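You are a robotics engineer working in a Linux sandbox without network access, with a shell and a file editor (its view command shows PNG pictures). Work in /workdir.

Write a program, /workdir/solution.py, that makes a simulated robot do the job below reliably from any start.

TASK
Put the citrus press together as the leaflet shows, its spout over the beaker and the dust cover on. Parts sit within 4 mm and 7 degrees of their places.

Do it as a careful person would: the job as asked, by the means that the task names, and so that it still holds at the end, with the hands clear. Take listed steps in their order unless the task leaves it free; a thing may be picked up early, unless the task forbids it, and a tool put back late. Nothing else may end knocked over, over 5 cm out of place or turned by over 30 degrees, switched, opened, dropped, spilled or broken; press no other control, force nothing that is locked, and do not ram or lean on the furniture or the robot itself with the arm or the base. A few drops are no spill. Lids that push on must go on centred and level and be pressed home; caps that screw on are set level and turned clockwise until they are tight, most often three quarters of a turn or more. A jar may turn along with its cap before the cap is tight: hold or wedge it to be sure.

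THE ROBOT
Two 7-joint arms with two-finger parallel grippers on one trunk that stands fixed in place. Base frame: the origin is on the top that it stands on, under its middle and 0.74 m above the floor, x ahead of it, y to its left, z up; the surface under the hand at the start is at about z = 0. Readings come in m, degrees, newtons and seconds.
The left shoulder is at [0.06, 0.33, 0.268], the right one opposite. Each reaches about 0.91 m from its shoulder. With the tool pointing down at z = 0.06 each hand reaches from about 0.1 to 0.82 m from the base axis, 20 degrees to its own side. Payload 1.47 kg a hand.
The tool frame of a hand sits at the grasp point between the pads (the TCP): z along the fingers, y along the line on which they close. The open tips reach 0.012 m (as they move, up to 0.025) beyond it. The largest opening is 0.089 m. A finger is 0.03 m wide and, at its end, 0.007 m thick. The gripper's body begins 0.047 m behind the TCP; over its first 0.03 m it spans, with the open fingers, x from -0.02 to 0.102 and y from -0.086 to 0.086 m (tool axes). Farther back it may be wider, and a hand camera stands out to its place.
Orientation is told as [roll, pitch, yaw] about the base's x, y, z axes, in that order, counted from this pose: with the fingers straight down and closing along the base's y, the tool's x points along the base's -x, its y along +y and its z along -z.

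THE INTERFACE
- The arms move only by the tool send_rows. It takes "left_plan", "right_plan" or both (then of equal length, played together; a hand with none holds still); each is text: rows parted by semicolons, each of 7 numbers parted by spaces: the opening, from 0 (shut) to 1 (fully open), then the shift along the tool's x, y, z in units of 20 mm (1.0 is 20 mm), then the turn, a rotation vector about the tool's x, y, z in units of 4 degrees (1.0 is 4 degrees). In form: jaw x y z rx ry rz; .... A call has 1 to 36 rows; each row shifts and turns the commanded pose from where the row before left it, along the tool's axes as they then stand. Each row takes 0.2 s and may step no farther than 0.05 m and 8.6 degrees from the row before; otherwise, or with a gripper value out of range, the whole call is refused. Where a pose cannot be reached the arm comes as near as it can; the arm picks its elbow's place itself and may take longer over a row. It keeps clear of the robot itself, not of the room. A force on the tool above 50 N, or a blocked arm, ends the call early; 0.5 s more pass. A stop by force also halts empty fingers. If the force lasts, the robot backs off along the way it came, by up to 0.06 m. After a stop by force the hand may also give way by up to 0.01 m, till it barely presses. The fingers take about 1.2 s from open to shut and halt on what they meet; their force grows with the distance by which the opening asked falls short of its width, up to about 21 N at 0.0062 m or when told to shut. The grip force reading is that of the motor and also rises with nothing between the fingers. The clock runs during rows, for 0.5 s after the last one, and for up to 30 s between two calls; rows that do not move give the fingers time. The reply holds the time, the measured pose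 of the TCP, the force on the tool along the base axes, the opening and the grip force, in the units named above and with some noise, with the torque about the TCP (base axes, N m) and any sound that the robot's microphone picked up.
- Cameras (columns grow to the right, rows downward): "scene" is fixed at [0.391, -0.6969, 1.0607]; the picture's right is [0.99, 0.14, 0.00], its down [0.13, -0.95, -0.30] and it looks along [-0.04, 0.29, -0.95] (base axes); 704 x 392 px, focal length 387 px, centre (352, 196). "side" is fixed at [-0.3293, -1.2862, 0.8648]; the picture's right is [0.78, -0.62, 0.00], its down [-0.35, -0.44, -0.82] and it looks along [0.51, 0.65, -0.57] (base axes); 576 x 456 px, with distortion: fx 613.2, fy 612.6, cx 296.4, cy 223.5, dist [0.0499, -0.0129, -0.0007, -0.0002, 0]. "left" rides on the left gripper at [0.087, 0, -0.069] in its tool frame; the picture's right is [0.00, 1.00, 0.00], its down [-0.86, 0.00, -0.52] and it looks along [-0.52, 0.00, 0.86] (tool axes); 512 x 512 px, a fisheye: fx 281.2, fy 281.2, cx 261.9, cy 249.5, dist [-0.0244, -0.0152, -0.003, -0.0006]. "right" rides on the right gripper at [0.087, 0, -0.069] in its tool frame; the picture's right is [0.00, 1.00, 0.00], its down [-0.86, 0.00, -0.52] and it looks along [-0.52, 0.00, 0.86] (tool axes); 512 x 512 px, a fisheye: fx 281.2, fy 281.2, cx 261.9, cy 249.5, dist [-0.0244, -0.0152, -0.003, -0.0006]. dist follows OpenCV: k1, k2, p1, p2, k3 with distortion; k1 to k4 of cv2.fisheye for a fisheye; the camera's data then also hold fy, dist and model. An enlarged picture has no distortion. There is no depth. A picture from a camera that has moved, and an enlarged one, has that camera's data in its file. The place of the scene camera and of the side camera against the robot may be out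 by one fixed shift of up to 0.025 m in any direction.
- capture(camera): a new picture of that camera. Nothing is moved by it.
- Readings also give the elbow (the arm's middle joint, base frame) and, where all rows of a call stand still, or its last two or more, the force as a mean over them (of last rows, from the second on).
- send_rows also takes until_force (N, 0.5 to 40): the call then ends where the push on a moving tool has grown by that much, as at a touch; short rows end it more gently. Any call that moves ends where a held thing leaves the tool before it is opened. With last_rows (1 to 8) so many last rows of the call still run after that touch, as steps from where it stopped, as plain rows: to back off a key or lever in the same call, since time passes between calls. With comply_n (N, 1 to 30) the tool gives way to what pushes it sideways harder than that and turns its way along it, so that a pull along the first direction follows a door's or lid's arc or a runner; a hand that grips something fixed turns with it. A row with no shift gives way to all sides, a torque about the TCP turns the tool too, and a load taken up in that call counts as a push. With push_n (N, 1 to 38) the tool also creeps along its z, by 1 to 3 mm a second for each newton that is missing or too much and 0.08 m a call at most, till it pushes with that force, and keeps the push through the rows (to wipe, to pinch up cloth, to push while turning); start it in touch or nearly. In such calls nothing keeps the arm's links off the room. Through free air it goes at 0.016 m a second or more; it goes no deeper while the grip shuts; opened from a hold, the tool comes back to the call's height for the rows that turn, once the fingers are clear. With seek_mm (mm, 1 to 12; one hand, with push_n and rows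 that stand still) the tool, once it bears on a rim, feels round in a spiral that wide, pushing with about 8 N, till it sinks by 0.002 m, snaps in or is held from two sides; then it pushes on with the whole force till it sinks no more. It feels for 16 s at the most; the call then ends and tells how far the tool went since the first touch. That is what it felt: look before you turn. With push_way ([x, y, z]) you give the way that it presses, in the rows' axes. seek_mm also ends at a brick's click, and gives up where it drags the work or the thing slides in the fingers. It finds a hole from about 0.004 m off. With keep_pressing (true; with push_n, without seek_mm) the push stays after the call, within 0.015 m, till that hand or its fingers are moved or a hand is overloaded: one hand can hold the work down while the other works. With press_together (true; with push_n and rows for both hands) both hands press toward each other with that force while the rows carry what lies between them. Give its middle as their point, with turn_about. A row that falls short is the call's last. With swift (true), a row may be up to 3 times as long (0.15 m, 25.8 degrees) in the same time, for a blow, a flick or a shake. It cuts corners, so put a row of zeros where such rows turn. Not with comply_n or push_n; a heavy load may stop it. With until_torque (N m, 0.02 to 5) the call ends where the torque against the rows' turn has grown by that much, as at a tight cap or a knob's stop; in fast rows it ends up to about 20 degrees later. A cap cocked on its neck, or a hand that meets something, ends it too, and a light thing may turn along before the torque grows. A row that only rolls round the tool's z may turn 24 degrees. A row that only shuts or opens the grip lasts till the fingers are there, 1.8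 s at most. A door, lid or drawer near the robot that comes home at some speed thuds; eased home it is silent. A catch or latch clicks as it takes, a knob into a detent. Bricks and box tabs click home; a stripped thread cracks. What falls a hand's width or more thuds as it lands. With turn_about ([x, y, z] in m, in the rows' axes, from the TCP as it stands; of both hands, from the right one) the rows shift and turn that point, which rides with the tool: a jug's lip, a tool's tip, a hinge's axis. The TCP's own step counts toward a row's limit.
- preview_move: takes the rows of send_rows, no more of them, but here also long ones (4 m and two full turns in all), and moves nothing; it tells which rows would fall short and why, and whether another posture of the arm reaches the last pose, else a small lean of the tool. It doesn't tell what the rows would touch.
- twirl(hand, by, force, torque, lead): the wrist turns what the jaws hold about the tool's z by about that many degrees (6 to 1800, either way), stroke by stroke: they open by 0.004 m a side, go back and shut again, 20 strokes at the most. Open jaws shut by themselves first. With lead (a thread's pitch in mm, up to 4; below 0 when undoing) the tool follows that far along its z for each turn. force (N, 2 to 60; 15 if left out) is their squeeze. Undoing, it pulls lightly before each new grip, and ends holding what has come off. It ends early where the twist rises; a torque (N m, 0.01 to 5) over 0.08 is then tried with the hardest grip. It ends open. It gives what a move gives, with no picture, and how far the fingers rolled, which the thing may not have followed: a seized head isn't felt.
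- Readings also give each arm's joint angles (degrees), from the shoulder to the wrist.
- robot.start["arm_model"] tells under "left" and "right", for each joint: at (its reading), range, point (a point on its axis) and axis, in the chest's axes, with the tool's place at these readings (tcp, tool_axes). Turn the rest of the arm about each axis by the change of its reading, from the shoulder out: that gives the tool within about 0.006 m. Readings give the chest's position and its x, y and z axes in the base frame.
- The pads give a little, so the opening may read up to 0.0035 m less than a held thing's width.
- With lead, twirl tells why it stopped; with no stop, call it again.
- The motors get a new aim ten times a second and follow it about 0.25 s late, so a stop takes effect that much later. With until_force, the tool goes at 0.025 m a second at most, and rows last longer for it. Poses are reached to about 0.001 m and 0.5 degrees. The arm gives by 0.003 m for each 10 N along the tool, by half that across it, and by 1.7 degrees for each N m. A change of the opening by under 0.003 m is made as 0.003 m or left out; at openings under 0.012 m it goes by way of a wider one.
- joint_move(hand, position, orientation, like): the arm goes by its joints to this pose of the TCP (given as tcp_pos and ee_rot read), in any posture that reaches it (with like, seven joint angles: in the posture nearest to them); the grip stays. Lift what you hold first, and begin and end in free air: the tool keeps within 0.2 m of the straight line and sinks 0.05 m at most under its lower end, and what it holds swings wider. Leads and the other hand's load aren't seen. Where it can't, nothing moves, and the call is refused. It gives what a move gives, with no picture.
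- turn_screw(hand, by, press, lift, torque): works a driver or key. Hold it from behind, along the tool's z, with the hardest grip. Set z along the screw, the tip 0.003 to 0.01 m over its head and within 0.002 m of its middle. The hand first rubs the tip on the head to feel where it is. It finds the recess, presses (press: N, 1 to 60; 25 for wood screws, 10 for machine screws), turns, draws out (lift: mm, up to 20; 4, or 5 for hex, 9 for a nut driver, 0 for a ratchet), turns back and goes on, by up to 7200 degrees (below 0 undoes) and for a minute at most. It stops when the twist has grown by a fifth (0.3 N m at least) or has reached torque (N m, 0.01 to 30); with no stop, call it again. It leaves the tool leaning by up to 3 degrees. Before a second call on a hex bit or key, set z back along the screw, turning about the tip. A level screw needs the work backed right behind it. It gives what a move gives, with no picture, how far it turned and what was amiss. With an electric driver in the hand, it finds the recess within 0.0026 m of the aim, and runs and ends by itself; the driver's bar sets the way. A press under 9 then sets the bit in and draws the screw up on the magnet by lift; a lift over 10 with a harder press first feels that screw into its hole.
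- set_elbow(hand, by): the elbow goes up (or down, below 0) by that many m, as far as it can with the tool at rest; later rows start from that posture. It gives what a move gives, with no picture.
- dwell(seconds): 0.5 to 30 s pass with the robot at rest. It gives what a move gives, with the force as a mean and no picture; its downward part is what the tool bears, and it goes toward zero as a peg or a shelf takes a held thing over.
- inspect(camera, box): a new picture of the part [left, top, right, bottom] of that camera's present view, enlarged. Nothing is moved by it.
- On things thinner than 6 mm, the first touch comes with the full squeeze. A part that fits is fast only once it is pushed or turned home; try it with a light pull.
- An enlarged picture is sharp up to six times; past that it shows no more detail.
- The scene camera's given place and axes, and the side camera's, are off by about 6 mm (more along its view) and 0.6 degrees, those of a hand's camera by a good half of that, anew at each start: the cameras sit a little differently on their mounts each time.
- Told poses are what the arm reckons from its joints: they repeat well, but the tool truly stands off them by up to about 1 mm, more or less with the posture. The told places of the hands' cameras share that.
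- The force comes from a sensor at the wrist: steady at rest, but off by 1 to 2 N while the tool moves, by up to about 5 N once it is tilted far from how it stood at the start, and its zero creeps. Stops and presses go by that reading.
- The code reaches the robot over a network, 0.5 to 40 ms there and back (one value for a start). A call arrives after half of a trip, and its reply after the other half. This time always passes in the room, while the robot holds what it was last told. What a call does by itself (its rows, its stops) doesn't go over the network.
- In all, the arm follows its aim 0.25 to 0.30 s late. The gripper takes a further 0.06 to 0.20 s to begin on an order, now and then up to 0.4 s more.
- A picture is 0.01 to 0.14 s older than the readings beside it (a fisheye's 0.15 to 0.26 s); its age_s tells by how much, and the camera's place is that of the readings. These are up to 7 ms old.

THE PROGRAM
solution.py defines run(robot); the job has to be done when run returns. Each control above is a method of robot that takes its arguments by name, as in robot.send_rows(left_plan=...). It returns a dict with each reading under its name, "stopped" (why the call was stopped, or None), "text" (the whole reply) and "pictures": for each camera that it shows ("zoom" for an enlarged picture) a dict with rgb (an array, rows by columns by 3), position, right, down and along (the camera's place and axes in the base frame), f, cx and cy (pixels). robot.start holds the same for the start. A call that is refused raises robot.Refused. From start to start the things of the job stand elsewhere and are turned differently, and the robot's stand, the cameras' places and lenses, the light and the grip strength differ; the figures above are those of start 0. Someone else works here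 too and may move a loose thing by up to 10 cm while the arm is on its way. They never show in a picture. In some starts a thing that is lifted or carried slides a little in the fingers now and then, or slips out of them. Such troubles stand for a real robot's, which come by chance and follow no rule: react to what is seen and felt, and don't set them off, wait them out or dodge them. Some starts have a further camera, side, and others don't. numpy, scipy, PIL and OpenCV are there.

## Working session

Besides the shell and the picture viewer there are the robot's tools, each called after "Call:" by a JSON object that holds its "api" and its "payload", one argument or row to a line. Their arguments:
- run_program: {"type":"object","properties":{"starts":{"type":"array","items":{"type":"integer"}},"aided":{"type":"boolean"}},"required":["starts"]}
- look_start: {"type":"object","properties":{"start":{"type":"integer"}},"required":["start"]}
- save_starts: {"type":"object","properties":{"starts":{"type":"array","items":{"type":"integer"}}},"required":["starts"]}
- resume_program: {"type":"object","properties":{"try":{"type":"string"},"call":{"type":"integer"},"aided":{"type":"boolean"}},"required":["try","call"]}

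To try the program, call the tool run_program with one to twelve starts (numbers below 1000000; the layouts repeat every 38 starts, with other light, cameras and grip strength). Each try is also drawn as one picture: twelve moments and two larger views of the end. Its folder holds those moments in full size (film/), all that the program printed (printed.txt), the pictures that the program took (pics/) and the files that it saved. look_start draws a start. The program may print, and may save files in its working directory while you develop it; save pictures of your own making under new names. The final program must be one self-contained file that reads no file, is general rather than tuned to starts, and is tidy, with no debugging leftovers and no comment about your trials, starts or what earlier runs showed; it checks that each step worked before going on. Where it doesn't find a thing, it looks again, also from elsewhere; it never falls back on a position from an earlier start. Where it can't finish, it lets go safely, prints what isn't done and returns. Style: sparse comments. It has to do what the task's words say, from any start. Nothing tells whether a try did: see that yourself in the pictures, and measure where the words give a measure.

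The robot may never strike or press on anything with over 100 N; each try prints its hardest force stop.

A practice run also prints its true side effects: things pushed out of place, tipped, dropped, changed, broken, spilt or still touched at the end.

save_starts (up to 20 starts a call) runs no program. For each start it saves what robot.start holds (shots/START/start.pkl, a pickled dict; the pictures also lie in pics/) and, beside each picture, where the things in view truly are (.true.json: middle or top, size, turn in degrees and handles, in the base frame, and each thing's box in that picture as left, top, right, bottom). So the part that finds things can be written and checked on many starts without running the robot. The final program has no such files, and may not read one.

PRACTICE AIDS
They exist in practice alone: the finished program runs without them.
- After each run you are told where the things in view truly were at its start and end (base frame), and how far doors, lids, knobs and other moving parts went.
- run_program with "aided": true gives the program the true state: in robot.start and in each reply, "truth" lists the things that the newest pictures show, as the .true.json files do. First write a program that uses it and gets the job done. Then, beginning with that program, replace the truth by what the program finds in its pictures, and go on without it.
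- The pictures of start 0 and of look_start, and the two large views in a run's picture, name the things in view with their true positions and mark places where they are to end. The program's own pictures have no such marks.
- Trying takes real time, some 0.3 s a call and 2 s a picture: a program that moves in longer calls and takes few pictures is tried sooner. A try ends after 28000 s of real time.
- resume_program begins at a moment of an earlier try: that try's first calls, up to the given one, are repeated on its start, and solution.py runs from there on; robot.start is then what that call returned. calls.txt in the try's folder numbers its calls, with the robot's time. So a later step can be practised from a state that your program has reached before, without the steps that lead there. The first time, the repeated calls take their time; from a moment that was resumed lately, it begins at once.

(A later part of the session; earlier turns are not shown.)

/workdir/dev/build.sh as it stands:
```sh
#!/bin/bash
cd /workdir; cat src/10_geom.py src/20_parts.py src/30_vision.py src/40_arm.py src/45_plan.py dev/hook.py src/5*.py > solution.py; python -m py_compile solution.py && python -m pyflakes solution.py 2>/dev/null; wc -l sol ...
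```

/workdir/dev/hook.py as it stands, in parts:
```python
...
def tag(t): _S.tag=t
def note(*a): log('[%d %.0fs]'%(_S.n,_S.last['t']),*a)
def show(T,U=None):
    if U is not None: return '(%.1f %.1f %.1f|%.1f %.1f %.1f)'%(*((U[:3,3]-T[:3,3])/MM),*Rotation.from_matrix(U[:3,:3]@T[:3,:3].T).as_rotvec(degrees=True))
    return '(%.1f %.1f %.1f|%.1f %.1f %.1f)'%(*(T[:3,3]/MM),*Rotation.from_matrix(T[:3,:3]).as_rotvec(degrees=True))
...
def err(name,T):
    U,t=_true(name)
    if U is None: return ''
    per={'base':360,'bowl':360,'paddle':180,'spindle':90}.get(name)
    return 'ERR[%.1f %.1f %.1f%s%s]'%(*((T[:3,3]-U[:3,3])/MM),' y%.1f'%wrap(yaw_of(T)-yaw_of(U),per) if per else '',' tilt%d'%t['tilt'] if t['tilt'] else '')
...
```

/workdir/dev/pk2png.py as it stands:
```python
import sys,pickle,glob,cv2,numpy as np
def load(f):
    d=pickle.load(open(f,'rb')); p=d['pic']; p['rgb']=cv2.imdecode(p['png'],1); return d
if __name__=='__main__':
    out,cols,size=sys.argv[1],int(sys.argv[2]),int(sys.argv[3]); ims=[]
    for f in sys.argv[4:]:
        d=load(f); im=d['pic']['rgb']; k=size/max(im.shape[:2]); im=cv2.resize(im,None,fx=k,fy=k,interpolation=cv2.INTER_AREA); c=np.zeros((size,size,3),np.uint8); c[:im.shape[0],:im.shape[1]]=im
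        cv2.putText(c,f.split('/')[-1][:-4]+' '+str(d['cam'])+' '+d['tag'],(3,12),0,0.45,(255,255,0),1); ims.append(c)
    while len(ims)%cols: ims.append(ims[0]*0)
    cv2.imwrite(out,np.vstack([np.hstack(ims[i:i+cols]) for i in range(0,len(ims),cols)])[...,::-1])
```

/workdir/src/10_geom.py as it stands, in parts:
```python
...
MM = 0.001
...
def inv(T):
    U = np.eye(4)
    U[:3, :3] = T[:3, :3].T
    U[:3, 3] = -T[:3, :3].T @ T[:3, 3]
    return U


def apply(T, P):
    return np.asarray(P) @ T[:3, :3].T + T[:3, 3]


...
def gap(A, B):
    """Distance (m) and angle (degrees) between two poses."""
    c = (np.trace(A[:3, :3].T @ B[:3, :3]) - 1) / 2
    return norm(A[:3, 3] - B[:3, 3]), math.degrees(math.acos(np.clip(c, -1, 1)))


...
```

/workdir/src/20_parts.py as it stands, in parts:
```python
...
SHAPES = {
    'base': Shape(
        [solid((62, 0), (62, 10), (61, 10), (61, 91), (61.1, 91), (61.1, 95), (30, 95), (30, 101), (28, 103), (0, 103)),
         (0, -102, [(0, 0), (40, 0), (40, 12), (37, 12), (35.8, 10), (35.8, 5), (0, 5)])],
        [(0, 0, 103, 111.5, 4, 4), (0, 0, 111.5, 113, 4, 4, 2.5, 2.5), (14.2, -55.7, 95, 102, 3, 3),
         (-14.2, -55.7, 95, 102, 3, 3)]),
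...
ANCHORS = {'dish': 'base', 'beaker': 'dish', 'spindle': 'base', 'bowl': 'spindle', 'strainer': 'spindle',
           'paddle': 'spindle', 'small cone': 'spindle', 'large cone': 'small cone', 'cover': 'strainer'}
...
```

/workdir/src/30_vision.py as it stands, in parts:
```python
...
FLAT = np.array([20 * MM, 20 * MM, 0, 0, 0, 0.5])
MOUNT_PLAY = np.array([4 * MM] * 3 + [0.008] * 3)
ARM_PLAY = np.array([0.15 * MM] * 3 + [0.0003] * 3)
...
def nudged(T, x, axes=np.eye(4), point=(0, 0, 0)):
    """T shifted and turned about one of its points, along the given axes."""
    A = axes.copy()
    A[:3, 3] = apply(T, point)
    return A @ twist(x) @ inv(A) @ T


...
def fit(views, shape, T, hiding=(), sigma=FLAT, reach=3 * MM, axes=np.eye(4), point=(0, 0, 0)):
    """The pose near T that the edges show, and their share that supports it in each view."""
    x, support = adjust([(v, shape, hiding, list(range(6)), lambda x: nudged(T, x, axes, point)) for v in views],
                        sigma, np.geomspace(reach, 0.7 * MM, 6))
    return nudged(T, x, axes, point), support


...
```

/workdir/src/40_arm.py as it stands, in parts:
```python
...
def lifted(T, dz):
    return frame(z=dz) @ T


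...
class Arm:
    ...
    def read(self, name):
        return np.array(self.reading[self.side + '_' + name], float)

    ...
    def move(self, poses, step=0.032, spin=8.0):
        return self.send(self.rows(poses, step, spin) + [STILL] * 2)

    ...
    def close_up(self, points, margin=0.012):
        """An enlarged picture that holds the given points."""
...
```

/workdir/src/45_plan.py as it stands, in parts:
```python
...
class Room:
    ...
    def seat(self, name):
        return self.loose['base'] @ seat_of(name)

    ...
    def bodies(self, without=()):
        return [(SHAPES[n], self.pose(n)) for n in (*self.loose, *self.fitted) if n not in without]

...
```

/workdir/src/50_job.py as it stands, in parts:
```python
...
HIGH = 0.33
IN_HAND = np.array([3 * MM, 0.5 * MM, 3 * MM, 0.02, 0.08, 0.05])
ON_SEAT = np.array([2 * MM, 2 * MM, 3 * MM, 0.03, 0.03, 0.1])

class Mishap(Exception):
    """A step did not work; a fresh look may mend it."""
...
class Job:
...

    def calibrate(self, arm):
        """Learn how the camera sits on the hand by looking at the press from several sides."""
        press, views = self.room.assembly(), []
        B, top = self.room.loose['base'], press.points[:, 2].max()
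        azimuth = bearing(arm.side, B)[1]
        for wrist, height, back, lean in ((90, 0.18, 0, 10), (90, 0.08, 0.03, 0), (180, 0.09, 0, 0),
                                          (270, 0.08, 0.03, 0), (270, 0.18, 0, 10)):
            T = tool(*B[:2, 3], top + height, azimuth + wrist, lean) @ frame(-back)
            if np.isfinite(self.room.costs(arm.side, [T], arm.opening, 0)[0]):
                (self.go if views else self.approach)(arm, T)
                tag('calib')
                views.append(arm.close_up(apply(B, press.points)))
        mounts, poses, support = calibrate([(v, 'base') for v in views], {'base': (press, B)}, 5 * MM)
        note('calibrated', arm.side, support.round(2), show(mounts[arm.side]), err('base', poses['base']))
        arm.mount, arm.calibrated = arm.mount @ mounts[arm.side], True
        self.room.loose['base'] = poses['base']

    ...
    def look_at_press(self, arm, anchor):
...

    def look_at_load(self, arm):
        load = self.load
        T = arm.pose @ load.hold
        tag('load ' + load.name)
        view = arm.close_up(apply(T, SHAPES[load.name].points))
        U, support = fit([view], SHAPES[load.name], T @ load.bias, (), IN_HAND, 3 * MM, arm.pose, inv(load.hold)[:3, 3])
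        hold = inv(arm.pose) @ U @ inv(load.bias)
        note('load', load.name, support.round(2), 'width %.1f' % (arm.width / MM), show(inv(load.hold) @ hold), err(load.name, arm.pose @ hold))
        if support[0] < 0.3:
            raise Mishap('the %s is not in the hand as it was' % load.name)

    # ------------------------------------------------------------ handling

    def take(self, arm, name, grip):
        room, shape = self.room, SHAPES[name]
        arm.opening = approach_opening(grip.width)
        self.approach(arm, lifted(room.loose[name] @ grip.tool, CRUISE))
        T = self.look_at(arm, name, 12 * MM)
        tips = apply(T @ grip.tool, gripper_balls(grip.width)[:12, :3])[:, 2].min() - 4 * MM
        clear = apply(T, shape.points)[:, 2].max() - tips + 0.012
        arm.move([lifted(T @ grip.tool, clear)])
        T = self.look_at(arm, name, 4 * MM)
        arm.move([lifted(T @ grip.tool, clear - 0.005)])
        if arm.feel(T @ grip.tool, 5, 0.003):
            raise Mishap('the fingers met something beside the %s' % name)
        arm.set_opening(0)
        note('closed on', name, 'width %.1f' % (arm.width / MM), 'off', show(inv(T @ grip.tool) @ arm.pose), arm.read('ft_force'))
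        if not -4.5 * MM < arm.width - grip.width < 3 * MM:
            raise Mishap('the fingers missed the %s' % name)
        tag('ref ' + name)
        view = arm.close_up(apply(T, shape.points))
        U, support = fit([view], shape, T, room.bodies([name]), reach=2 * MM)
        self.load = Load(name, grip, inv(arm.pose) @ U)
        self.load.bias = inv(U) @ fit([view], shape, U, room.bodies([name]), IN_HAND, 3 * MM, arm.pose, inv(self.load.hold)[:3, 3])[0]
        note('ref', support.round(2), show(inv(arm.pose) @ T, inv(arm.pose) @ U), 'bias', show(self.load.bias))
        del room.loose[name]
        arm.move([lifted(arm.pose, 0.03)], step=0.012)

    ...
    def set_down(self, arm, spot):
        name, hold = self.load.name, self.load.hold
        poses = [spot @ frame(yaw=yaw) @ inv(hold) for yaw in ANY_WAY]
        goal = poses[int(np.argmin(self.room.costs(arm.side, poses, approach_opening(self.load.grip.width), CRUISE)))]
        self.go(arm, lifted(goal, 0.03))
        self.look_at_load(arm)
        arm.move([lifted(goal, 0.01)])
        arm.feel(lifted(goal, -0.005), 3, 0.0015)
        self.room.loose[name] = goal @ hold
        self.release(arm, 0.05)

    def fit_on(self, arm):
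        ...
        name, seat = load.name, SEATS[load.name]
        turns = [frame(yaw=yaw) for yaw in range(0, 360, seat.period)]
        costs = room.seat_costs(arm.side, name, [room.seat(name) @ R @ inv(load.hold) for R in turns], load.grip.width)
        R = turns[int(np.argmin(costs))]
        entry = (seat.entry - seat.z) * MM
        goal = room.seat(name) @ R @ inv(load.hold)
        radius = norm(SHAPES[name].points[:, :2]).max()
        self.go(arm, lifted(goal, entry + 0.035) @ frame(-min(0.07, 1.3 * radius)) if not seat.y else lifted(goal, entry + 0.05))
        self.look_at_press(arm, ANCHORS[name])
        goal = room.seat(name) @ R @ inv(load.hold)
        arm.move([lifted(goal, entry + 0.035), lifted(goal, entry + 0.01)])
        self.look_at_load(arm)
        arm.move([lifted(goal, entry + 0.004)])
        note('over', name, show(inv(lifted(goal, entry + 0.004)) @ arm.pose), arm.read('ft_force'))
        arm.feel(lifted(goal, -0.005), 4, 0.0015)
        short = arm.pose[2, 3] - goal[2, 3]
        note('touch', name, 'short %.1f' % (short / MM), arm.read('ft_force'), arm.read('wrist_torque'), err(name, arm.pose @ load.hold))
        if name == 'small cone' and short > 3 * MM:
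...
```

View /workdir/tmp/a.png

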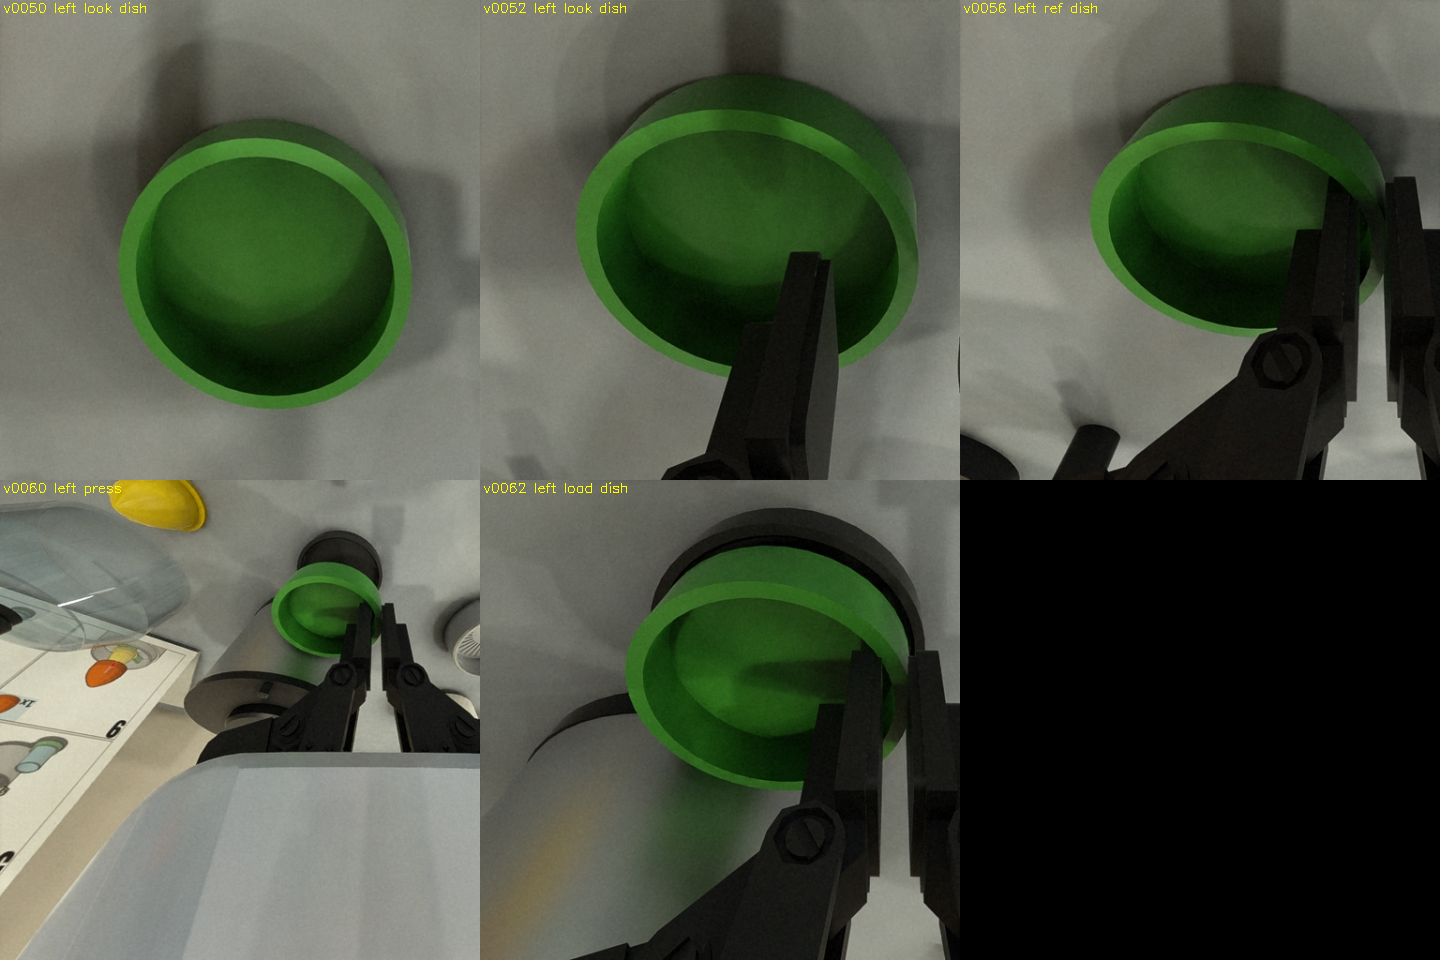

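```bash
cd /workdir; python - <<'E'
p='src/50_job.py'; s=open(p).read()
a=s.index("    def look_at_load"); b=s.index("    # ------------------------------------------------------------ handling")
s=s[:a]+'''    def look_at_load(self, arm):
        load, shape, hand = self.load, SHAPES[self.load.name], arm.pose
        tag('load ' + load.name)
        view = arm.close_up(apply(hand @ load.hold, shape.points), 0.016)
        U, support = fit_held(view, shape, hand, load.hold @ load.bias, load.support)
        hold = inv(hand) @ U @ inv(load.bias)
        note('load', load.name, round(support, 2), 'width %.1f' % (arm.width / MM), show(inv(load.hold) @ hold), err(load.name, arm.pose @ hold))
        if support < 0.5 * load.support:
            raise Mishap('the %s is not in the hand as it was' % load.name)
        d, a = gap(hold, load.hold)
        if d > 0.8 * MM or a > 1.5:
            load.hold = hold

'''+s[b:]
s=s.replace('''        self.load.bias = inv(U) @ fit([view], shape, U, room.bodies([name]), IN_HAND, 3 * MM, arm.pose, inv(self.load.hold)[:3, 3])[0]
''','''        V, self.load.support = fit_held(view, shape, arm.pose, self.load.hold, 0)
        self.load.bias = inv(U) @ V
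''')
s=s.replace("IN_HAND = np.array([3 * MM, 0.5 * MM, 3 * MM, 0.02, 0.08, 0.05])\n","")
s=s.replace('''        self.look_at_press(arm, ANCHORS[name])
        goal =''','''        self.look_at_load(arm)
        self.look_at_press(arm, ANCHORS[name])
        goal =''')
s=s.replace('''        self.look_at_load(arm)
        arm.move([lifted(goal, entry + 0.004)])''','''        self.look_at_load(arm)
        goal = room.seat(name) @ R @ inv(load.hold)
        arm.move([lifted(goal, entry + 0.004)])''')
s=s.replace('''        self.look_at_load(arm)
        arm.move([lifted(goal, 0.01)])''','''        self.look_at_load(arm)
        goal = goal @ hold @ inv(self.load.hold)
        hold = self.load.hold
        arm.move([lifted(goal, 0.01)])''')
open(p,'w').write(s)
p='src/30_vision.py'; s=open(p).read()
s=s.replace("MOUNT_PLAY =","IN_HAND = np.array([3 * MM, 0.5 * MM, 3 * MM, 0.02, 0.08, 0.05])\nMOUNT_PLAY =",1)
s=s.replace('''def calibrate(''','''def fit_held(view, shape, hand, hold, usual):
    """The pose of a held part and its support; if that is less than usual, the part is sought lower and tilted."""
    pinch, best = apply(inv(hold), (0, 0, 0.018)), (None, -1)
    for tilt, slide in itertools.product((0, -0.12, 0.12, -0.25, 0.25), (0, 4, 8, 12, -4, 16)):
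        T, support = fit([view], shape, nudged(hand @ hold, (0, 0, slide * MM, 0, tilt, 0), hand, pinch), (), IN_HAND, 3 * MM, hand, pinch)
        if support[0] > best[1]:
            best = T, support[0]
        if best[1] >= 0.8 * usual:
            break
    return best


def calibrate(''')
open(p,'w').write(s)
E
dev/build.sh
```

```text
1373 solution.py
```

Call:
{"api": "run_program", "payload": {
  "starts": [4,6],
  "aided": true
}}

```text
start 4: the program ran to its end; ended at 493 s after 312 calls; force stops 0; side effects: none; picture: runs/012_start4/film.png
truly, at the start (base frame, m): citrus press base middle [0.375, 0.034, 0.057], turned -86.0 degrees; drip dish middle [0.186, -0.171, 0.01], turned 157.0 degrees; juice beaker middle [0.422, -0.349, 0.033], turned -54.0 degrees; drive spindle middle [0.235, -0.019, 0.027], turned -157.0 degrees; spouted juice bowl middle [0.46, 0.287, 0.023], turned -8.0 degrees; pulp strainer middle [0.282, 0.222, 0.015], turned -94.0 degrees; pulp paddle middle [0.155, 0.057, 0.006], turned 139.0 degrees; small reamer cone middle [0.333, -0.114, 0.019], turned 95.0 degrees; large reamer cone middle [0.309, -0.239, 0.024], turned 173.0 degrees; dust cover middle [0.435, -0.155, 0.043], turned -90.0 degrees; leaflet middle [0.617, -0.284, 0.133], turned -91.0 degrees; paprika pot middle [0.335, 0.43, 0.043], turned -82.0 degrees; oregano pot middle [0.425, 0.43, 0.043], turned -85.0 degrees
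truly, at the end (base frame, m): citrus press base middle [0.375, 0.034, 0.057], turned -86.0 degrees; drip dish middle [0.312, 0.03, 0.016], turned 89.0 degrees; juice beaker middle [0.314, 0.031, 0.043], turned -5.0 degrees; drive spindle middle [0.415, 0.037, 0.129], turned 5.0 degrees; spouted juice bowl middle [0.396, 0.035, 0.118], turned -86.0 degrees; pulp strainer middle [0.416, 0.038, 0.141], turned -121.0 degrees; pulp paddle middle [0.415, 0.037, 0.14], turned 94.0 degrees; small reamer cone middle [0.415, 0.037, 0.165], turned 8.0 degrees; large reamer cone middle [0.416, 0.037, 0.173], turned -139.0 degrees; dust cover middle [0.418, 0.038, 0.183], turned -88.0 degrees; brown mailer front wall middle [0.02, -0.8, 0.002], turned to 0.0 degrees (shut 90.0, open 0.0); brown mailer right front ear middle [0.021, -0.909, 0.002], turned to -0.0 degrees (shut 90.0, open 0.0); brown mailer left front ear middle [0.021, -0.691, 0.002], turned to -0.0 degrees (shut 90.0, open 0.0); brown mailer middle [0.104, -0.8, 0.002], turned -90.0 degrees; leaflet middle [0.617, -0.284, 0.133], turned -91.0 degrees
truly, parts that move: brown mailer front wall turns from 90 (shut) to 0 (open) degrees: 0 at the start, 0 to 0 on the way, 0 at the end; brown mailer right front ear turns from 90 (shut) to 0 (open) degrees: -0 at the start, -0 to -0 on the way, -0 at the end; brown mailer left front ear turns from 90 (shut) to 0 (open) degrees: -0 at the start, -0 to -0 on the way, -0 at the end; brown mailer left back ear turns from 90 (shut) to 0 (open) degrees: 0 at the start, 0 to 0 on the way, 0 at the end; brown mailer left inner wall turns from 90 (shut) to 0 (open) degrees: 0 at the start, 0 to 0 on the way, 0 at the end; brown mailer left lid wing turns from 90 (shut) to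 0 (open) degrees: 0 at the start, 0 to 0 on the way, 0 at the end; brown mailer left wall top turns from 90 (shut) to 0 (open) degrees: 0 at the start, 0 to 0 on the way, 0 at the end; brown mailer left outer wall turns from 90 (shut) to 0 (open) degrees: -0 at the start, -0 to -0 on the way, -0 at the end

start 6: the program ran to its end; ended at 266 s after 172 calls; force stops 0; side effects: none; picture: runs/012_start6/film.png
truly, at the start (base frame, m): citrus press base middle [0.438, -0.089, 0.057], turned -179.0 degrees; drip dish middle [0.356, 0.083, 0.01], turned 9.0 degrees; juice beaker middle [0.275, -0.087, 0.033], turned -58.0 degrees; drive spindle middle [0.314, 0.201, 0.027], turned 25.0 degrees; spouted juice bowl middle [0.539, 0.194, 0.023], turned -79.0 degrees; pulp strainer middle [0.285, 0.299, 0.015], turned -84.0 degrees; pulp paddle middle [0.187, 0.099, 0.006], turned -134.0 degrees; small reamer cone middle [0.282, -0.204, 0.019], turned 132.0 degrees; large reamer cone middle [0.41, -0.271, 0.024], turned -74.0 degrees; dust cover middle [0.129, -0.105, 0.043], turned -85.0 degrees; leaflet middle [0.63, -0.326, 0.133], turned -87.0 degrees
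truly, at the end (base frame, m): citrus press base middle [0.438, -0.089, 0.057], turned -179.0 degrees; drip dish middle [0.436, -0.026, 0.016], turned 9.0 degrees; juice beaker middle [0.437, -0.024, 0.043], turned 5.0 degrees; drive spindle middle [0.439, -0.129, 0.13], turned -89.0 degrees; spouted juice bowl middle [0.433, -0.112, 0.121], turned -164.0 degrees; pulp strainer middle [0.285, 0.299, 0.015], turned -84.0 degrees; pulp paddle middle [0.187, 0.099, 0.006], turned -134.0 degrees; small reamer cone middle [0.282, -0.204, 0.019], turned 132.0 degrees; large reamer cone middle [0.41, -0.271, 0.024], turned -74.0 degrees; dust cover middle [0.129, -0.105, 0.043], turned -85.0 degrees; paprika pot middle [0.335, 0.43, 0.043], turned -82.0 degrees
truly, parts that move: brown mailer front wall turns from 90 (shut) to 0 (open) degrees: 0 at the start, 0 to 0 on the way, 0 at the end; brown mailer right front ear turns from 90 (shut) to 0 (open) degrees: -0 at the start, -0 to -0 on the way, -0 at the end; brown mailer left front ear turns from 90 (shut) to 0 (open) degrees: -0 at the start, -0 to -0 on the way, -0 at the end; brown mailer left back ear turns from 90 (shut) to 0 (open) degrees: 0 at the start, 0 to 0 on the way, 0 at the end; brown mailer left inner wall turns from 90 (shut) to 0 (open) degrees: 0 at the start, 0 to 0 on the way, 0 at the end; brown mailer left lid wing turns from 90 (shut) to 0 (open) degrees: 0 at the start, 0 to 0 on the way, 0 at the end; brown mailer left wall top turns from 90 (shut) to 0 (open) degrees: 0 at the start, 0 to 0 on the way, 0 at the end; brown mailer left outer wall turns from 90 (shut) to 0 (open) degrees: -0 at the start, -0 to -0 on the way, -0 at the end
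Not done: the right arm has no way there
```

```bash
cd /workdir; tail -n +11 runs/012_start4/log.txt | cut -c1-200;  tail -n +11 runs/012_start6/log.txt | cut -c1-200
```

```text
[24 33s] WAY dish 0.7 left 0 False
[43 80s] calibrated left [0.77 0.72 0.76 0.73 0.8 ] (2.1 -1.2 2.7|-0.2 -0.3 0.2) ERR[-0.1 0.8 0.0 y-0.4]
[50 89s] look dish 0.71 (-2.3 2.2 0.0|0.0 0.0 -0.1) ERR[-0.5 0.3 0.0]
[52 91s] look dish 0.67 (0.2 0.3 0.0|0.0 0.0 -0.1) ERR[-0.3 0.5 0.0]
[55 96s] closed on dish width 7.3 off (-0.3 -0.2 -0.7|0.1 -0.0 -0.1) [ 0.4  0.3 -0.3]
[56 96s] ref [0.67] (-1.9 -0.9 0.0|-0.0 0.0 0.0) bias (-0.2 -0.2 0.4|0.2 -0.2 0.1)
[60 102s] load dish 0.7 width 7.3 (-0.6 -0.4 -0.4|0.2 0.2 0.3) ERR[0.5 -0.1 0.3]
[61 102s] press [0.63] (1.0 -0.9 0.0|0.0 0.0 0.0) ERR[-1.0 -0.2 0.0 y-0.3]
[63 103s] load dish 0.72 width 7.3 (-0.3 0.1 0.1|-0.2 -0.2 0.2) ERR[-0.0 0.3 -0.3]
[64 104s] over dish (0.0 -0.1 -0.5|-0.2 -0.0 0.2) [ 0.7  0.3 -0.6]
   [65 t=106.8] send_rows STOP stopped in row 9 (left hand): the force on the tool changed by as much as was asked; the commanded pose now lies on the row's line, as far along as th
[65 107s] touch dish short 0.7 [0.7 0.2 0. ] [-0.05  0.08  0.  ] ERR[0.5 -0.1 -0.1 tilt1]
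[66 108s] pushed dish short 0.6 [-1.7  2.6  8. ] ERR[0.7 -0.3 -0.3 tilt1]
[69 112s] press [0.69] (-0.5 0.5 0.0|0.0 0.0 -0.0) ERR[-0.6 0.3 0.0 y-0.4]
[69 112s] SEATED dish [0.72] (-0.4 -0.2 1.1|0.5 0.1 -0.0) ERR[0.6 0.6 -1.0] REL[-0.4 -103.1 6.0 y175 t0]
[69 112s] WAY beaker 0.4 right 0 False
[90 144s] calibrated right [0.67 0.64 0.71 0.64 0.69] (-4.4 -2.5 1.3|-0.4 0.4 0.2) ERR[-0.1 -0.1 0.0 y-0.6]
[97 154s] look beaker 0.7 (-2.4 0.8 0.0|0.0 0.0 -0.0) ERR[0.2 0.4 0.0]
[99 156s] look beaker 0.52 (-0.5 0.4 0.0|0.0 0.0 -0.0) ERR[-0.2 0.8 0.0]
[102 162s] closed on beaker width 55.7 off (0.0 -0.1 0.4|0.1 -0.1 -0.2) [ 0.4 -0.1  0.5]
[103 162s] ref [0.49] (0.4 -0.3 -0.0|0.0 0.0 0.0) bias (-0.2 0.0 0.6|0.2 0.6 0.0)
[107 169s] load beaker 0.46 width 55.7 (0.0 0.1 -0.3|0.1 -0.3 -0.0) ERR[-0.6 -0.2 0.4]
[108 169s] press [0.55] (0.3 0.2 0.0|0.0 0.0 0.4) ERR[0.2 -0.4 0.0 y-0.2]
[108 169s]   anchor dish [0.51] (-0.7 -1.0 0.0|0.0 0.0 0.0)
[110 171s] load beaker 0.39 width 55.7 (0.3 -0.2 0.2|-0.1 -0.6 -0.1) ERR[0.2 -0.2 0.8]
[111 172s] over beaker (-0.2 -0.2 -0.6|-0.3 -0.2 -0.0) [ 0.3  0.5 -0.4]
   [112 t=176.0] send_rows STOP stopped in row 16 (right hand): the force on the tool changed by as much as was asked; the commanded pose now lies on the row's line, as far along as 
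[112 176s] touch beaker short 0.9 [0.2 0.1 0.6] [-0.01 -0.04  0.  ] ERR[-0.4 -0.0 -0.1]
[113 178s] pushed beaker short 0.9 [-1.1 -0.7  7.9] ERR[-0.6 0.0 -0.1]
[116 181s] press [0.49] (0.1 -0.2 0.0|0.0 0.0 -0.2) ERR[0.0 -0.4 0.0 y-0.4]
[116 181s] SEATED beaker [0.49] (0.6 0.5 -2.1|-0.2 -0.5 -0.0) ERR[-0.9 -1.0 -1.0] REL[-1.3 -101.1 10.0 y81 t0]
[116 181s] WAY spindle 0.2 left 0 False
[125 199s] look spindle 0.68 (0.9 1.9 0.0|0.0 0.0 -2.9) ERR[-0.4 -0.2 0.0 y-0.1]
[127 200s] look spindle 0.67 (0.2 -0.2 0.0|0.0 0.0 0.0) ERR[-0.3 0.1 0.0 y-0.0]
[130 206s] closed on spindle width 9.9 off (0.6 -0.0 0.4|-0.4 0.0 -0.1) [0.  0.2 0.1]
[131 206s] ref [0.56] (0.1 0.9 0.0|0.0 0.0 -2.0) bias (0.0 -0.1 -0.4|0.4 -0.1 -0.2)
[135 214s] load spindle 0.49 width 9.9 (-1.8 0.3 -2.0|2.2 1.8 -0.4) ERR[0.6 0.7 0.4 y0.7]
[136 214s] press [0.79] (-1.3 -0.1 0.0|0.0 0.0 0.1) ERR[-0.1 0.8 0.0 y-0.3]
[138 216s] load spindle 0.49 width 9.9 (0.2 -0.3 -0.8|0.5 -0.4 -0.3) ERR[-1.0 -0.8 0.2 y0.5 tilt3]
[139 217s] over spindle (0.5 -0.3 0.2|-0.0 -0.1 0.1) [ 0.   0.  -0.2]
   [140 t=218.9] send_rows STOP stopped in row 7 (left hand): the force on the tool changed by as much as was asked; the commanded pose now lies on the row's line, as far along as th
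[140 219s] touch spindle short 7.7 [ 0.   0.3 -0.1] [-0.03  0.05  0.  ] ERR[-1.4 -0.9 -0.3 y0.5 tilt4]
[141 220s] pushed spindle short -0.2 [-5.   3.8 12.4] ERR[-1.6 0.1 -0.2 y0.6 tilt3]
[144 224s] press [0.75] (-0.0 0.2 0.0|0.0 0.0 -0.3) ERR[0.0 0.8 0.0 y-0.7]
[144 224s] SEATED spindle [0.74] (0.0 -0.3 -0.3|0.1 0.1 -0.7) ERR[0.9 0.6 0.0 y0.3] REL[-0.3 -0.9 103.0 y89 t0]
[144 224s] WAY bowl 0.2 left 0 False
[151 234s] look bowl 0.58 (-1.4 -1.6 0.0|0.0 0.0 -0.5) ERR[0.8 0.8 0.0 y0.1]
[153 236s] look bowl 0.53 (-0.4 -0.4 0.0|0.0 0.0 -0.1) ERR[0.4 0.5 0.0 y-0.0]
[156 242s] closed on bowl width 27.9 off (0.4 0.0 0.3|0.2 -0.2 0.3) [0.2 0.2 0.2]
[157 242s] ref [0.6] (-0.1 -0.4 0.0|0.0 0.0 0.2) bias (0.2 0.1 0.8|0.2 -0.1 0.1)
[161 248s] load bowl 0.64 width 27.9 (-0.1 -0.7 0.1|-0.1 -0.0 -0.0) ERR[-0.4 0.4 -0.2 y-0.5]
[162 248s] press [0.56] (0.5 -0.4 0.0|0.0 0.0 -0.4) ERR[-0.4 0.3 0.0 y-1.1]
[162 248s]   anchor spindle [0.47] (0.3 -0.3 0.0|0.0 0.0 4.1)
[164 250s] load bowl 0.66 width 27.9 (-0.0 -0.9 -0.2|-0.1 -0.0 -0.1) ERR[0.1 0.1 -0.2 y-0.9]
[165 251s] over bowl (-0.1 0.6 0.2|-0.2 -0.2 0.4) [ 0.1  0.2 -1.2]
   [167 t=261.3] send_rows STOP stopped in row 11 (left hand): the force on the tool changed by as much as was asked; the commanded pose now lies on the row's line, as far along as t
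[167 261s] touch bowl short -0.4 [ 0.6 -0.5  0. ] [ 0.01  0.04 -0.01] ERR[-0.5 -0.0 -0.4 y-1.0]
[168 263s] pushed bowl short -0.4 [-3.2  1.6  9.7] ERR[-0.1 0.4 -0.4 y-1.1]
[171 267s] press [0.56] (-0.1 0.4 0.0|0.0 0.0 0.4) ERR[0.0 0.5 0.0 y-0.6]
[171 267s] SEATED bowl [0.66] (0.2 0.4 0.8|0.1 0.1 0.8) ERR[-0.0 1.0 0.0 y-0.6] REL[0.5 0.0 95.0 y0 t0]
[171 267s] WAY strainer 0.1 right 0 False
[180 285s] look strainer 0.36 (-1.1 -1.9 0.0|0.0 0.0 -0.0) ERR[0.3 0.1 0.0]
[182 287s] look strainer 0.28 (0.3 0.1 0.0|0.0 0.0 -0.1) ERR[0.6 0.2 0.0]
[185 292s] closed on strainer width 5.9 off (0.3 -0.2 -0.4|0.1 -0.1 -0.1) [0.1 0.5 0.2]
[186 292s] ref [0.5] (0.2 -0.0 -0.0|-0.0 -0.0 -0.0) bias (0.0 0.1 -0.0|0.1 -0.1 0.0)
[190 298s] load strainer 0.52 width 5.5 (-0.2 -0.9 -0.1|-1.0 0.2 -0.3) ERR[0.2 -0.7 0.7]
[191 298s] press [0.5] (0.9 0.6 0.0|0.0 0.0 0.5) ERR[0.7 -0.4 0.0 y-0.1]
[191 298s]   anchor spindle [0.43] (0.2 -0.6 0.0|0.0 0.0 1.2)
[193 300s] load strainer 0.51 width 5.5 (-0.4 0.0 0.0|-0.2 0.6 -0.1) ERR[-0.4 -1.1 2.1 tilt1]
[194 302s] over strainer (-0.3 0.1 0.6|-0.1 -0.0 -0.2) [ 0.3  0.3 -0.9]
   [195 t=306.4] send_rows STOP stopped in row 22 (right hand): the force on the tool changed by as much as was asked; the commanded pose now lies on the row's line, as far along as 
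[195 306s] touch strainer short 5.1 [ 0.6 -0.2 -1.1] [ 0.04  0.11 -0.02] ERR[-0.2 -0.9 1.4 tilt1]
[196 308s] pushed strainer short -2.2 [-3.2 -1.4  7.7] ERR[0.4 -0.9 1.6 tilt3]
[199 312s] press [0.46] (-0.2 0.1 0.0|0.0 0.0 -0.1) ERR[0.7 -0.2 0.0 y-0.3]
[199 312s] SEATED strainer [0.44] (0.6 0.9 -0.5|1.2 -0.9 -0.0) ERR[-1.4 -1.5 0.0] REL[-1.1 2.2 126.0 y-35 t0]
[199 312s] WAY paddle 0.2 left 0 False
[208 330s] look paddle 0.74 (0.5 1.4 0.0|0.0 0.0 -0.9) ERR[0.4 0.5 0.0 y-0.2]
[210 332s] look paddle 0.72 (0.9 0.7 0.0|0.0 0.0 -0.0) ERR[-0.7 0.6 0.0 y-0.2]
[213 337s] closed on paddle width 26.0 off (-0.1 -0.1 0.1|0.1 -0.4 0.3) [0.4 0.2 0.1]
[214 337s] ref [0.72] (0.1 -0.6 0.0|-0.0 -0.0 -0.0) bias (-0.4 -0.0 0.5|-0.0 -0.3 -0.0)
[218 343s] load paddle 0.78 width 26.0 (-0.2 0.5 -0.3|-0.3 0.1 0.2) ERR[0.6 0.6 0.0 y0.3]
[219 343s] press [0.48] (-2.0 1.2 0.0|0.0 0.0 1.0) ERR[1.8 1.8 0.0 y0.7]
[219 343s]   anchor spindle [0.5] (0.2 -0.2 0.0|0.0 0.0 -1.0)
[221 345s] load paddle 0.76 width 26.0 (-0.3 0.5 -0.2|-0.1 -0.0 0.1) ERR[0.4 0.3 0.0 y-0.3]
[222 346s] over paddle (0.1 -0.6 0.3|0.0 -0.1 0.2) [0.3 0.1 0. ]
   [223 t=350.5] send_rows STOP stopped in row 20 (left hand): the force on the tool changed by as much as was asked; the commanded pose now lies on the row's line, as far along as t
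[223 350s] touch paddle short 0.1 [-0.2 -0.2  0.3] [ 0.04  0.09 -0.01] ERR[0.6 0.9 0.1 y-0.4]
[224 352s] pushed paddle short 0.0 [-4.8  1.2  9.7] ERR[1.0 0.5 -0.0 y-0.2 tilt1]
[227 356s] press [0.57] (0.4 -0.6 0.0|0.0 0.0 -0.3) ERR[1.2 1.4 0.0 y0.5]
[227 356s] SEATED paddle [0.76] (-0.5 0.2 -0.1|0.2 0.1 0.4) ERR[0.1 1.2 0.0 y-0.5 tilt1] REL[-0.1 1.1 134.0 y-179 t1]
[227 356s] WAY small cone 0.4 right 0 False
[236 375s] look small cone 0.61 (-1.8 0.1 0.0|0.0 0.0 0.0) ERR[0.5 -0.3 0.0]
[238 377s] look small cone 0.62 (-0.4 -0.2 0.0|0.0 0.0 -0.0) ERR[0.2 -0.5 0.0]
[241 383s] closed on small cone width 39.6 off (-0.5 0.7 -0.0|0.1 -0.4 0.4) [ 0.  -0.2  0.3]
[242 383s] ref [0.48] (-0.0 0.5 -0.0|-0.0 -0.0 -0.0) bias (0.2 -0.0 -0.6|1.0 0.5 -0.1)
[246 389s] load small cone 0.53 width 39.6 (-0.1 0.6 0.5|-0.7 -0.5 -0.0) ERR[-0.3 -0.4 0.9]
[247 389s] press [0.44] (1.2 -0.1 0.0|0.0 0.0 -0.2) ERR[1.2 0.2 0.0 y0.3]
[247 389s]   anchor spindle [0.54] (-0.0 -0.2 0.0|0.0 0.0 0.5)
[249 391s] load small cone 0.54 width 39.6 (-0.5 0.6 0.6|-0.8 -0.7 -0.0) ERR[0.4 0.7 1.0]
[250 392s] over small cone (-0.2 0.3 0.2|0.1 -0.2 0.2) [ 0.3  0.  -0.1]
   [251 t=395.3] send_rows STOP stopped in row 13 (right hand): the force on the tool changed by as much as was asked; the commanded pose now lies on the row's line, as far along as 
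[251 395s] touch small cone short 1.0 [-0.5 -0.4  1. ] [ 0.02  0.05 -0.02] ERR[0.5 0.5 1.0]
[252 397s] pushed small cone short 0.4 [-2.2 -1.7  9.4] ERR[0.5 0.5 0.4]
[255 401s] press [0.45] (0.0 -0.5 0.0|0.0 0.0 -0.3) ERR[0.8 0.2 0.0 y-0.0]
[255 401s] SEATED small cone [0.57] (0.2 -0.4 -0.9|0.3 -0.0 0.0) ERR[0.7 -0.0 0.0] REL[-0.2 0.1 146.0 y95 t0]
[255 401s] WAY large cone 0.2 left 0 False
[264 419s] look large cone 0.54 (-2.0 1.9 0.0|0.0 0.0 -0.0) ERR[0.3 0.5 0.0]
[266 420s] look large cone 0.51 (-0.5 0.1 0.0|0.0 0.0 -0.0) ERR[-0.2 0.6 0.0]
[269 428s] closed on large cone width 56.3 off (-0.3 -0.6 -0.4|0.1 -0.4 -0.0) [0.5 0.3 0.9]
[270 428s] ref [0.48] (0.4 -0.5 -0.0|0.0 0.0 0.0) bias (-0.0 -0.6 0.8|-0.7 0.3 -0.0)
[274 434s] load large cone 0.57 width 56.3 (1.0 0.1 0.1|0.3 0.1 0.8) ERR[0.2 0.6 0.5]
[275 434s] press [0.52] (-1.6 1.2 0.0|0.0 0.0 0.7) ERR[1.9 1.8 0.0 y0.7]
[275 434s]   anchor small cone [0.57] (0.4 -1.2 0.0|0.0 0.0 0.0)
[277 436s] load large cone 0.56 width 56.3 (-0.2 -0.1 -0.3|-0.7 -0.2 -0.1) ERR[0.5 0.6 0.2]
[278 438s] over large cone (0.2 0.1 0.1|0.1 -0.4 -0.4) [0.5 0.5 0. ]
   [279 t=443.9] send_rows STOP stopped in row 29 (left hand): the force on the tool changed by as much as was asked; the commanded pose now lies on the row's line, as far along as t
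[279 444s] touch large cone short 0.0 [-0.2  0.3  1. ] [-0.03  0.09  0.  ] ERR[0.9 0.7 0.0 tilt1]
[280 445s] pushed large cone short 0.1 [-2.8  0.6  9.1] ERR[0.7 1.2 1.1 tilt1]
[283 449s] press [0.55] (0.3 -0.4 0.0|0.0 0.0 0.1) ERR[1.5 1.6 0.0 y0.7]
[283 449s] SEATED large cone [0.53] (-0.3 -0.6 0.1|-0.7 -0.1 -0.0) ERR[0.4 1.3 0.0] REL[-0.1 1.1 149.0 y-53 t0]
[283 449s] WAY cover 0.0 left 0 False
[290 458s] look cover 0.5 (-2.2 -0.1 0.0|0.0 0.0 -0.1) ERR[-0.1 0.2 0.0]
[292 460s] look cover 0.53 (0.3 0.2 0.0|0.0 0.0 -0.0) ERR[0.2 0.4 0.0]
[295 465s] closed on cover width 25.5 off (0.2 -0.8 0.0|0.0 0.0 -0.2) [ 0.5 -0.3  0.7]
[296 465s] ref [0.5] (-0.4 -1.2 0.0|0.0 0.0 0.0) bias (0.4 -0.2 0.4|-0.2 -0.2 -0.1)
[300 472s] load cover 0.56 width 25.5 (-0.1 0.3 0.5|0.3 0.0 0.1) ERR[0.3 0.6 0.7]
[301 472s] press [0.53] (-0.5 0.4 0.0|0.0 0.0 -2.9) ERR[1.8 2.0 0.0 y-2.2]
[301 472s]   anchor strainer [0.76] (0.0 0.0 0.0|0.0 0.0 -0.0)
[303 474s] load cover 0.58 width 25.5 (0.3 0.1 0.4|0.2 -0.0 -0.0) ERR[-0.2 0.4 -0.0]
[304 475s] over cover (-0.4 -0.2 0.1|0.0 0.0 0.1) [ 0.5  0.5 -0.8]
   [306 t=485.1] send_rows STOP stopped in row 8 (left hand): the force on the tool changed by as much as was asked; the commanded pose now lies on the row's line, as far along as th
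[306 485s] touch cover short -0.2 [0.7 0.  0.5] [ 0.04  0.06 -0.02] ERR[-0.0 -0.1 -0.2]
[307 487s] pushed cover short -0.4 [-1.4  3.9 10.5] ERR[-0.2 0.4 -0.4]
[310 491s] press [0.54] (-0.1 1.1 0.0|0.0 0.0 2.7) ERR[2.9 2.2 0.0 y0.5]
[310 491s] SEATED cover [0.6] (0.5 -0.1 0.5|0.0 -0.3 -0.0) ERR[-0.2 1.0 0.0] REL[-1.0 3.2 140.0 y-2 t0]
[24 33s] WAY dish 0.6 right 0 False
[41 75s] calibrated right [0.29 0.2  0.52 0.66 0.41] (5.6 -1.8 3.1|0.2 -0.3 -1.1) ERR[-0.8 0.3 0.0 y1.5]
[48 84s] look dish 0.73 (0.9 1.1 0.0|0.0 0.0 -0.2) ERR[-0.9 0.0 0.0]
[50 86s] look dish 0.52 (1.0 -1.3 0.0|0.0 0.0 -0.0) ERR[0.1 -1.3 0.0]
[53 91s] closed on dish width 7.3 off (-0.1 -0.1 -0.1|0.1 0.1 0.1) [-0.3  0.1 -0.1]
[54 91s] ref [0.61] (-1.4 0.7 -0.0|-0.0 0.0 0.0) bias (-0.4 0.8 1.1|-0.4 0.4 -0.2)
[58 96s] load dish 0.72 width 7.3 (-0.1 0.3 0.2|0.2 0.2 -0.0) ERR[0.3 -0.9 0.1]
[59 96s] press [0.61] (-2.0 -0.2 0.0|0.0 0.0 -0.5) ERR[1.1 0.6 0.0 y0.9]
[61 98s] load dish 0.73 width 7.3 (0.1 0.8 0.3|0.3 0.2 0.2) ERR[0.5 -0.6 1.0]
[62 99s] over dish (0.4 -0.0 -0.1|-0.2 0.0 -0.1) [ 0.   0.1 -0.4]
   [63 t=101.2] send_rows STOP stopped in row 9 (right hand): the force on the tool changed by as much as was asked; the commanded pose now lies on the row's line, as far along as t
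[63 101s] touch dish short 1.7 [-0.5 -0.2  0.6] [-0.03 -0.03 -0.01] ERR[0.7 -0.4 0.5]
[64 103s] pushed dish short 1.7 [-3.7 -3.3  9. ] ERR[0.9 -0.3 0.5]
[67 107s] press [0.67] (-0.0 0.8 0.0|0.0 0.0 0.4) ERR[1.2 -0.2 0.0 y1.3]
[67 107s] SEATED dish [0.77] (-0.2 1.7 2.8|0.1 0.6 -0.0) ERR[-0.2 -1.2 -1.0] REL[0.9 -103.0 6.0 y-172 t0]
[67 107s] WAY beaker 0.3 right 0 False
[74 117s] look beaker 0.49 (0.3 2.0 0.0|0.0 0.0 -0.1) ERR[-2.8 0.8 0.0]
[76 118s] look beaker 0.42 (-0.2 -0.4 0.0|0.0 0.0 0.0) ERR[-3.0 0.4 0.0]
[79 124s] closed on beaker width 56.3 off (0.6 0.5 0.5|-0.1 -0.1 -0.0) [-0.3  0.3  0.1]
[80 124s] ref [0.36] (-0.3 -0.2 0.0|0.0 -0.0 0.0) bias (1.3 1.3 2.4|0.2 0.4 -0.1)
[84 130s] load beaker 0.53 width 56.3 (0.2 -0.6 1.0|-0.1 0.4 -0.4) ERR[0.0 -2.6 1.2]
[85 130s] press [0.59] (-0.4 0.0 0.0|0.0 0.0 0.4) ERR[1.6 -0.2 0.0 y1.7]
[85 130s]   anchor dish [0.7] (-0.3 0.3 0.0|0.0 0.0 -0.0)
[87 131s] load beaker 0.58 width 56.3 (0.5 0.1 0.2|0.3 -0.5 -0.1) ERR[-0.5 -1.8 1.2]
[88 132s] over beaker (0.4 0.4 -0.2|0.1 -0.0 0.3) [-0.2  0.3 -0.5]
   [89 t=136.2] send_rows STOP stopped in row 16 (right hand): the force on the tool changed by as much as was asked; the commanded pose now lies on the row's line, as far along as 
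[89 136s] touch beaker short 1.8 [-0.6  0.   0.4] [-0.03 -0.05  0.  ] ERR[0.2 -2.3 0.8]
[90 138s] pushed beaker short 2.0 [-0.6 -0.5  8.3] ERR[0.5 -1.9 1.0]
[93 142s] press [0.45] (0.2 1.2 0.0|0.0 0.0 0.0) ERR[1.5 -1.4 0.0 y1.7]
[93 142s] SEATED beaker [0.58] (3.3 1.5 3.6|0.6 -0.3 0.0) ERR[-1.6 -4.5 -1.0] REL[-0.1 -105.0 10.0 y-176 t0]
[93 142s] WAY spindle 0.1 right 0 False
[100 152s] look spindle 0.82 (-0.4 -0.1 0.0|0.0 0.0 13.6) ERR[-0.6 -1.0 0.0 y0.9]
[102 153s] look spindle 0.83 (-1.0 -1.0 0.0|0.0 0.0 0.9) ERR[0.8 -1.4 0.0 y1.8]
[105 159s] closed on spindle width 9.9 off (-0.7 0.1 -0.2|0.1 -0.1 -0.1) [-0.3  0.  -0.2]
[106 159s] ref [0.58] (0.0 -0.4 0.0|0.0 0.0 9.6) bias (1.0 0.2 0.4|0.5 -1.1 1.7)
[110 166s] load spindle 0.7 width 9.9 (-0.0 0.8 0.2|0.4 0.2 1.6) ERR[-2.0 0.5 0.6 y-8.7]
[111 166s] press [0.44] (2.2 -4.2 0.0|0.0 0.0 0.3) ERR[-0.9 2.6 0.0 y1.9]
[113 167s] load spindle 0.73 width 9.9 (0.2 -0.2 0.2|-0.4 0.3 1.2) ERR[-1.3 0.3 0.5 y-7.8]
[114 168s] over spindle (-0.6 0.8 0.2|-0.2 0.2 0.4) [-0.3  0.  -0.2]
   [115 t=170.0] send_rows STOP stopped in row 6 (right hand): the force on the tool changed by as much as was asked; the commanded pose now lies on the row's line, as far along as t
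[115 170s] touch spindle short 9.7 [-0.4 -0.4  0.2] [-0.01 -0.05  0.01] ERR[-1.2 0.1 0.7 y-8.5 tilt1]
[116 172s] pushed spindle short 9.5 [-3.2 -2.8  9.4] ERR[-1.6 0.5 0.5 y-8.2 tilt1]
[119 175s] press [0.55] (-0.0 0.6 0.0|0.0 0.0 -0.1) ERR[-0.9 2.0 0.0 y1.9]
[119 175s] SEATED spindle [0.78] (0.3 -0.3 0.9|0.5 0.1 -0.4) ERR[-1.2 2.0 0.0 y0.9] REL[-0.3 0.0 103.0 y91 t0]
[119 175s] WAY bowl 0.2 left 0 False
[140 209s] calibrated left [0.63 0.55 0.57 0.3  0.43] (-3.1 1.3 4.1|0.5 0.3 0.6) ERR[-0.8 0.1 0.0 y0.3]
[145 218s] look bowl 0.46 (-1.8 -0.8 0.0|0.0 0.0 1.0) ERR[-0.8 -1.2 0.0 y-1.2]
[147 219s] look bowl 0.41 (-0.7 -0.9 0.0|0.0 0.0 -0.1) ERR[-1.8 -0.6 0.0 y-1.3]
[150 225s] closed on bowl width 27.5 off (0.4 -0.2 -0.0|-0.2 -0.2 -0.0) [-0.1  0.1 -0.4]
[151 225s] ref [0.64] (-0.1 0.3 0.0|0.0 -0.0 0.1) bias (0.3 0.5 0.5|0.5 -0.5 -0.0)
[155 232s] load bowl 0.69 width 27.5 (0.4 1.6 0.2|0.1 -0.1 0.0) ERR[0.0 1.0 0.1 y-1.4]
[156 232s] press [0.62] (0.6 -0.3 0.0|0.0 0.0 7.0) ERR[-1.4 0.4 0.0 y7.3]
[156 232s]   anchor spindle [0.6] (0.4 0.1 0.0|0.0 0.0 -4.8)
[158 234s] load bowl 0.68 width 27.5 (-0.0 -0.1 0.0|-0.1 0.0 -0.0) ERR[0.1 1.1 0.3 y-1.1]
[159 236s] over bowl (-0.0 0.3 -0.4|-0.0 0.0 -0.1) [-0.3  0.1 -1.6]
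   [161 t=245.6] send_rows STOP stopped in row 9 (left hand): the force on the tool changed by as much as was asked; the commanded pose now lies on the row's line, as far along as th
[161 246s] touch bowl short 2.5 [ 0.3 -0.1  0.4] [ 0.08 -0.08 -0.01] ERR[0.0 1.1 3.5 y-7.6 tilt3]
[162 247s] pushed bowl short 2.5 [-0.9  2.5  8.6] ERR[0.0 1.0 3.5 y-7.6 tilt3]
[165 251s] press [0.4] (-0.4 0.2 0.0|0.0 0.0 -5.5) ERR[-1.0 0.2 0.0 y1.8]
[165 251s] SEATED bowl [0.7] (0.5 0.1 3.2|-2.5 -0.4 2.3) ERR[-0.5 1.5 1.0 y-13.2 tilt3] REL[0.5 1.3 94.0 y15 t3]
[165 251s] WAY strainer 0.2 right 0 False
   [172] preview right hand would fall short: row 12, 13, 15 (row 12: the arm would meet the other arm; short by 0.027 m and 0.0 degrees; no clear posture reaches the last pose from here; it does with
```

```bash
cd /workdir; ls runs | tail -5; head -10 runs/012_start6/log.txt | cut -c1-160; python dev/pk2png.py tmp/a.png 4 380 $(ls runs/012_start6/v00[0-4]*.pkl | head -12)
```

```text
009_start4
010_start5
011_start4
012_start4
012_start6
[24 33s] found base [np.float64(0.26)] ERR[-2.7 0.3 0.0 y0.8]
[24 33s] found dish [np.float64(0.29), np.float64(0.02)] ERR[-1.8 -1.1 0.0]
[24 33s] found beaker [np.float64(0.33), np.float64(0.1)] ERR[-3.1 -1.2 0.0]
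[24 33s] found spindle [np.float64(0.22), np.float64(0.19), np.float64(0.06), 0.0] ERR[-0.7 -0.6 0.0 y-12.7]
[24 33s] found bowl [np.float64(0.27), np.float64(0.03)] ERR[0.3 -2.8 0.0 y-2.2]
[24 33s] found strainer [np.float64(0.24), np.float64(0.05), np.float64(0.05), np.float64(0.03)] ERR[-1.2 -0.7 0.0]
[24 33s] found paddle [np.float64(0.11)] ERR[-2.8 7.1 0.0 y0.1]
[24 33s] found small cone [np.float64(0.26), np.float64(0.06), np.float64(0.04), np.float64(0.04)] ERR[-4.6 -1.8 0.0]
[24 33s] found large cone [np.float64(0.28), np.float64(0.26), np.float64(0.14), np.float64(0.08)] ERR[-3.5 4.4 0.0]
[24 33s] found cover [np.float64(0.23), np.float64(0.01)] ERR[-4.3 -1.3 0.0]
```

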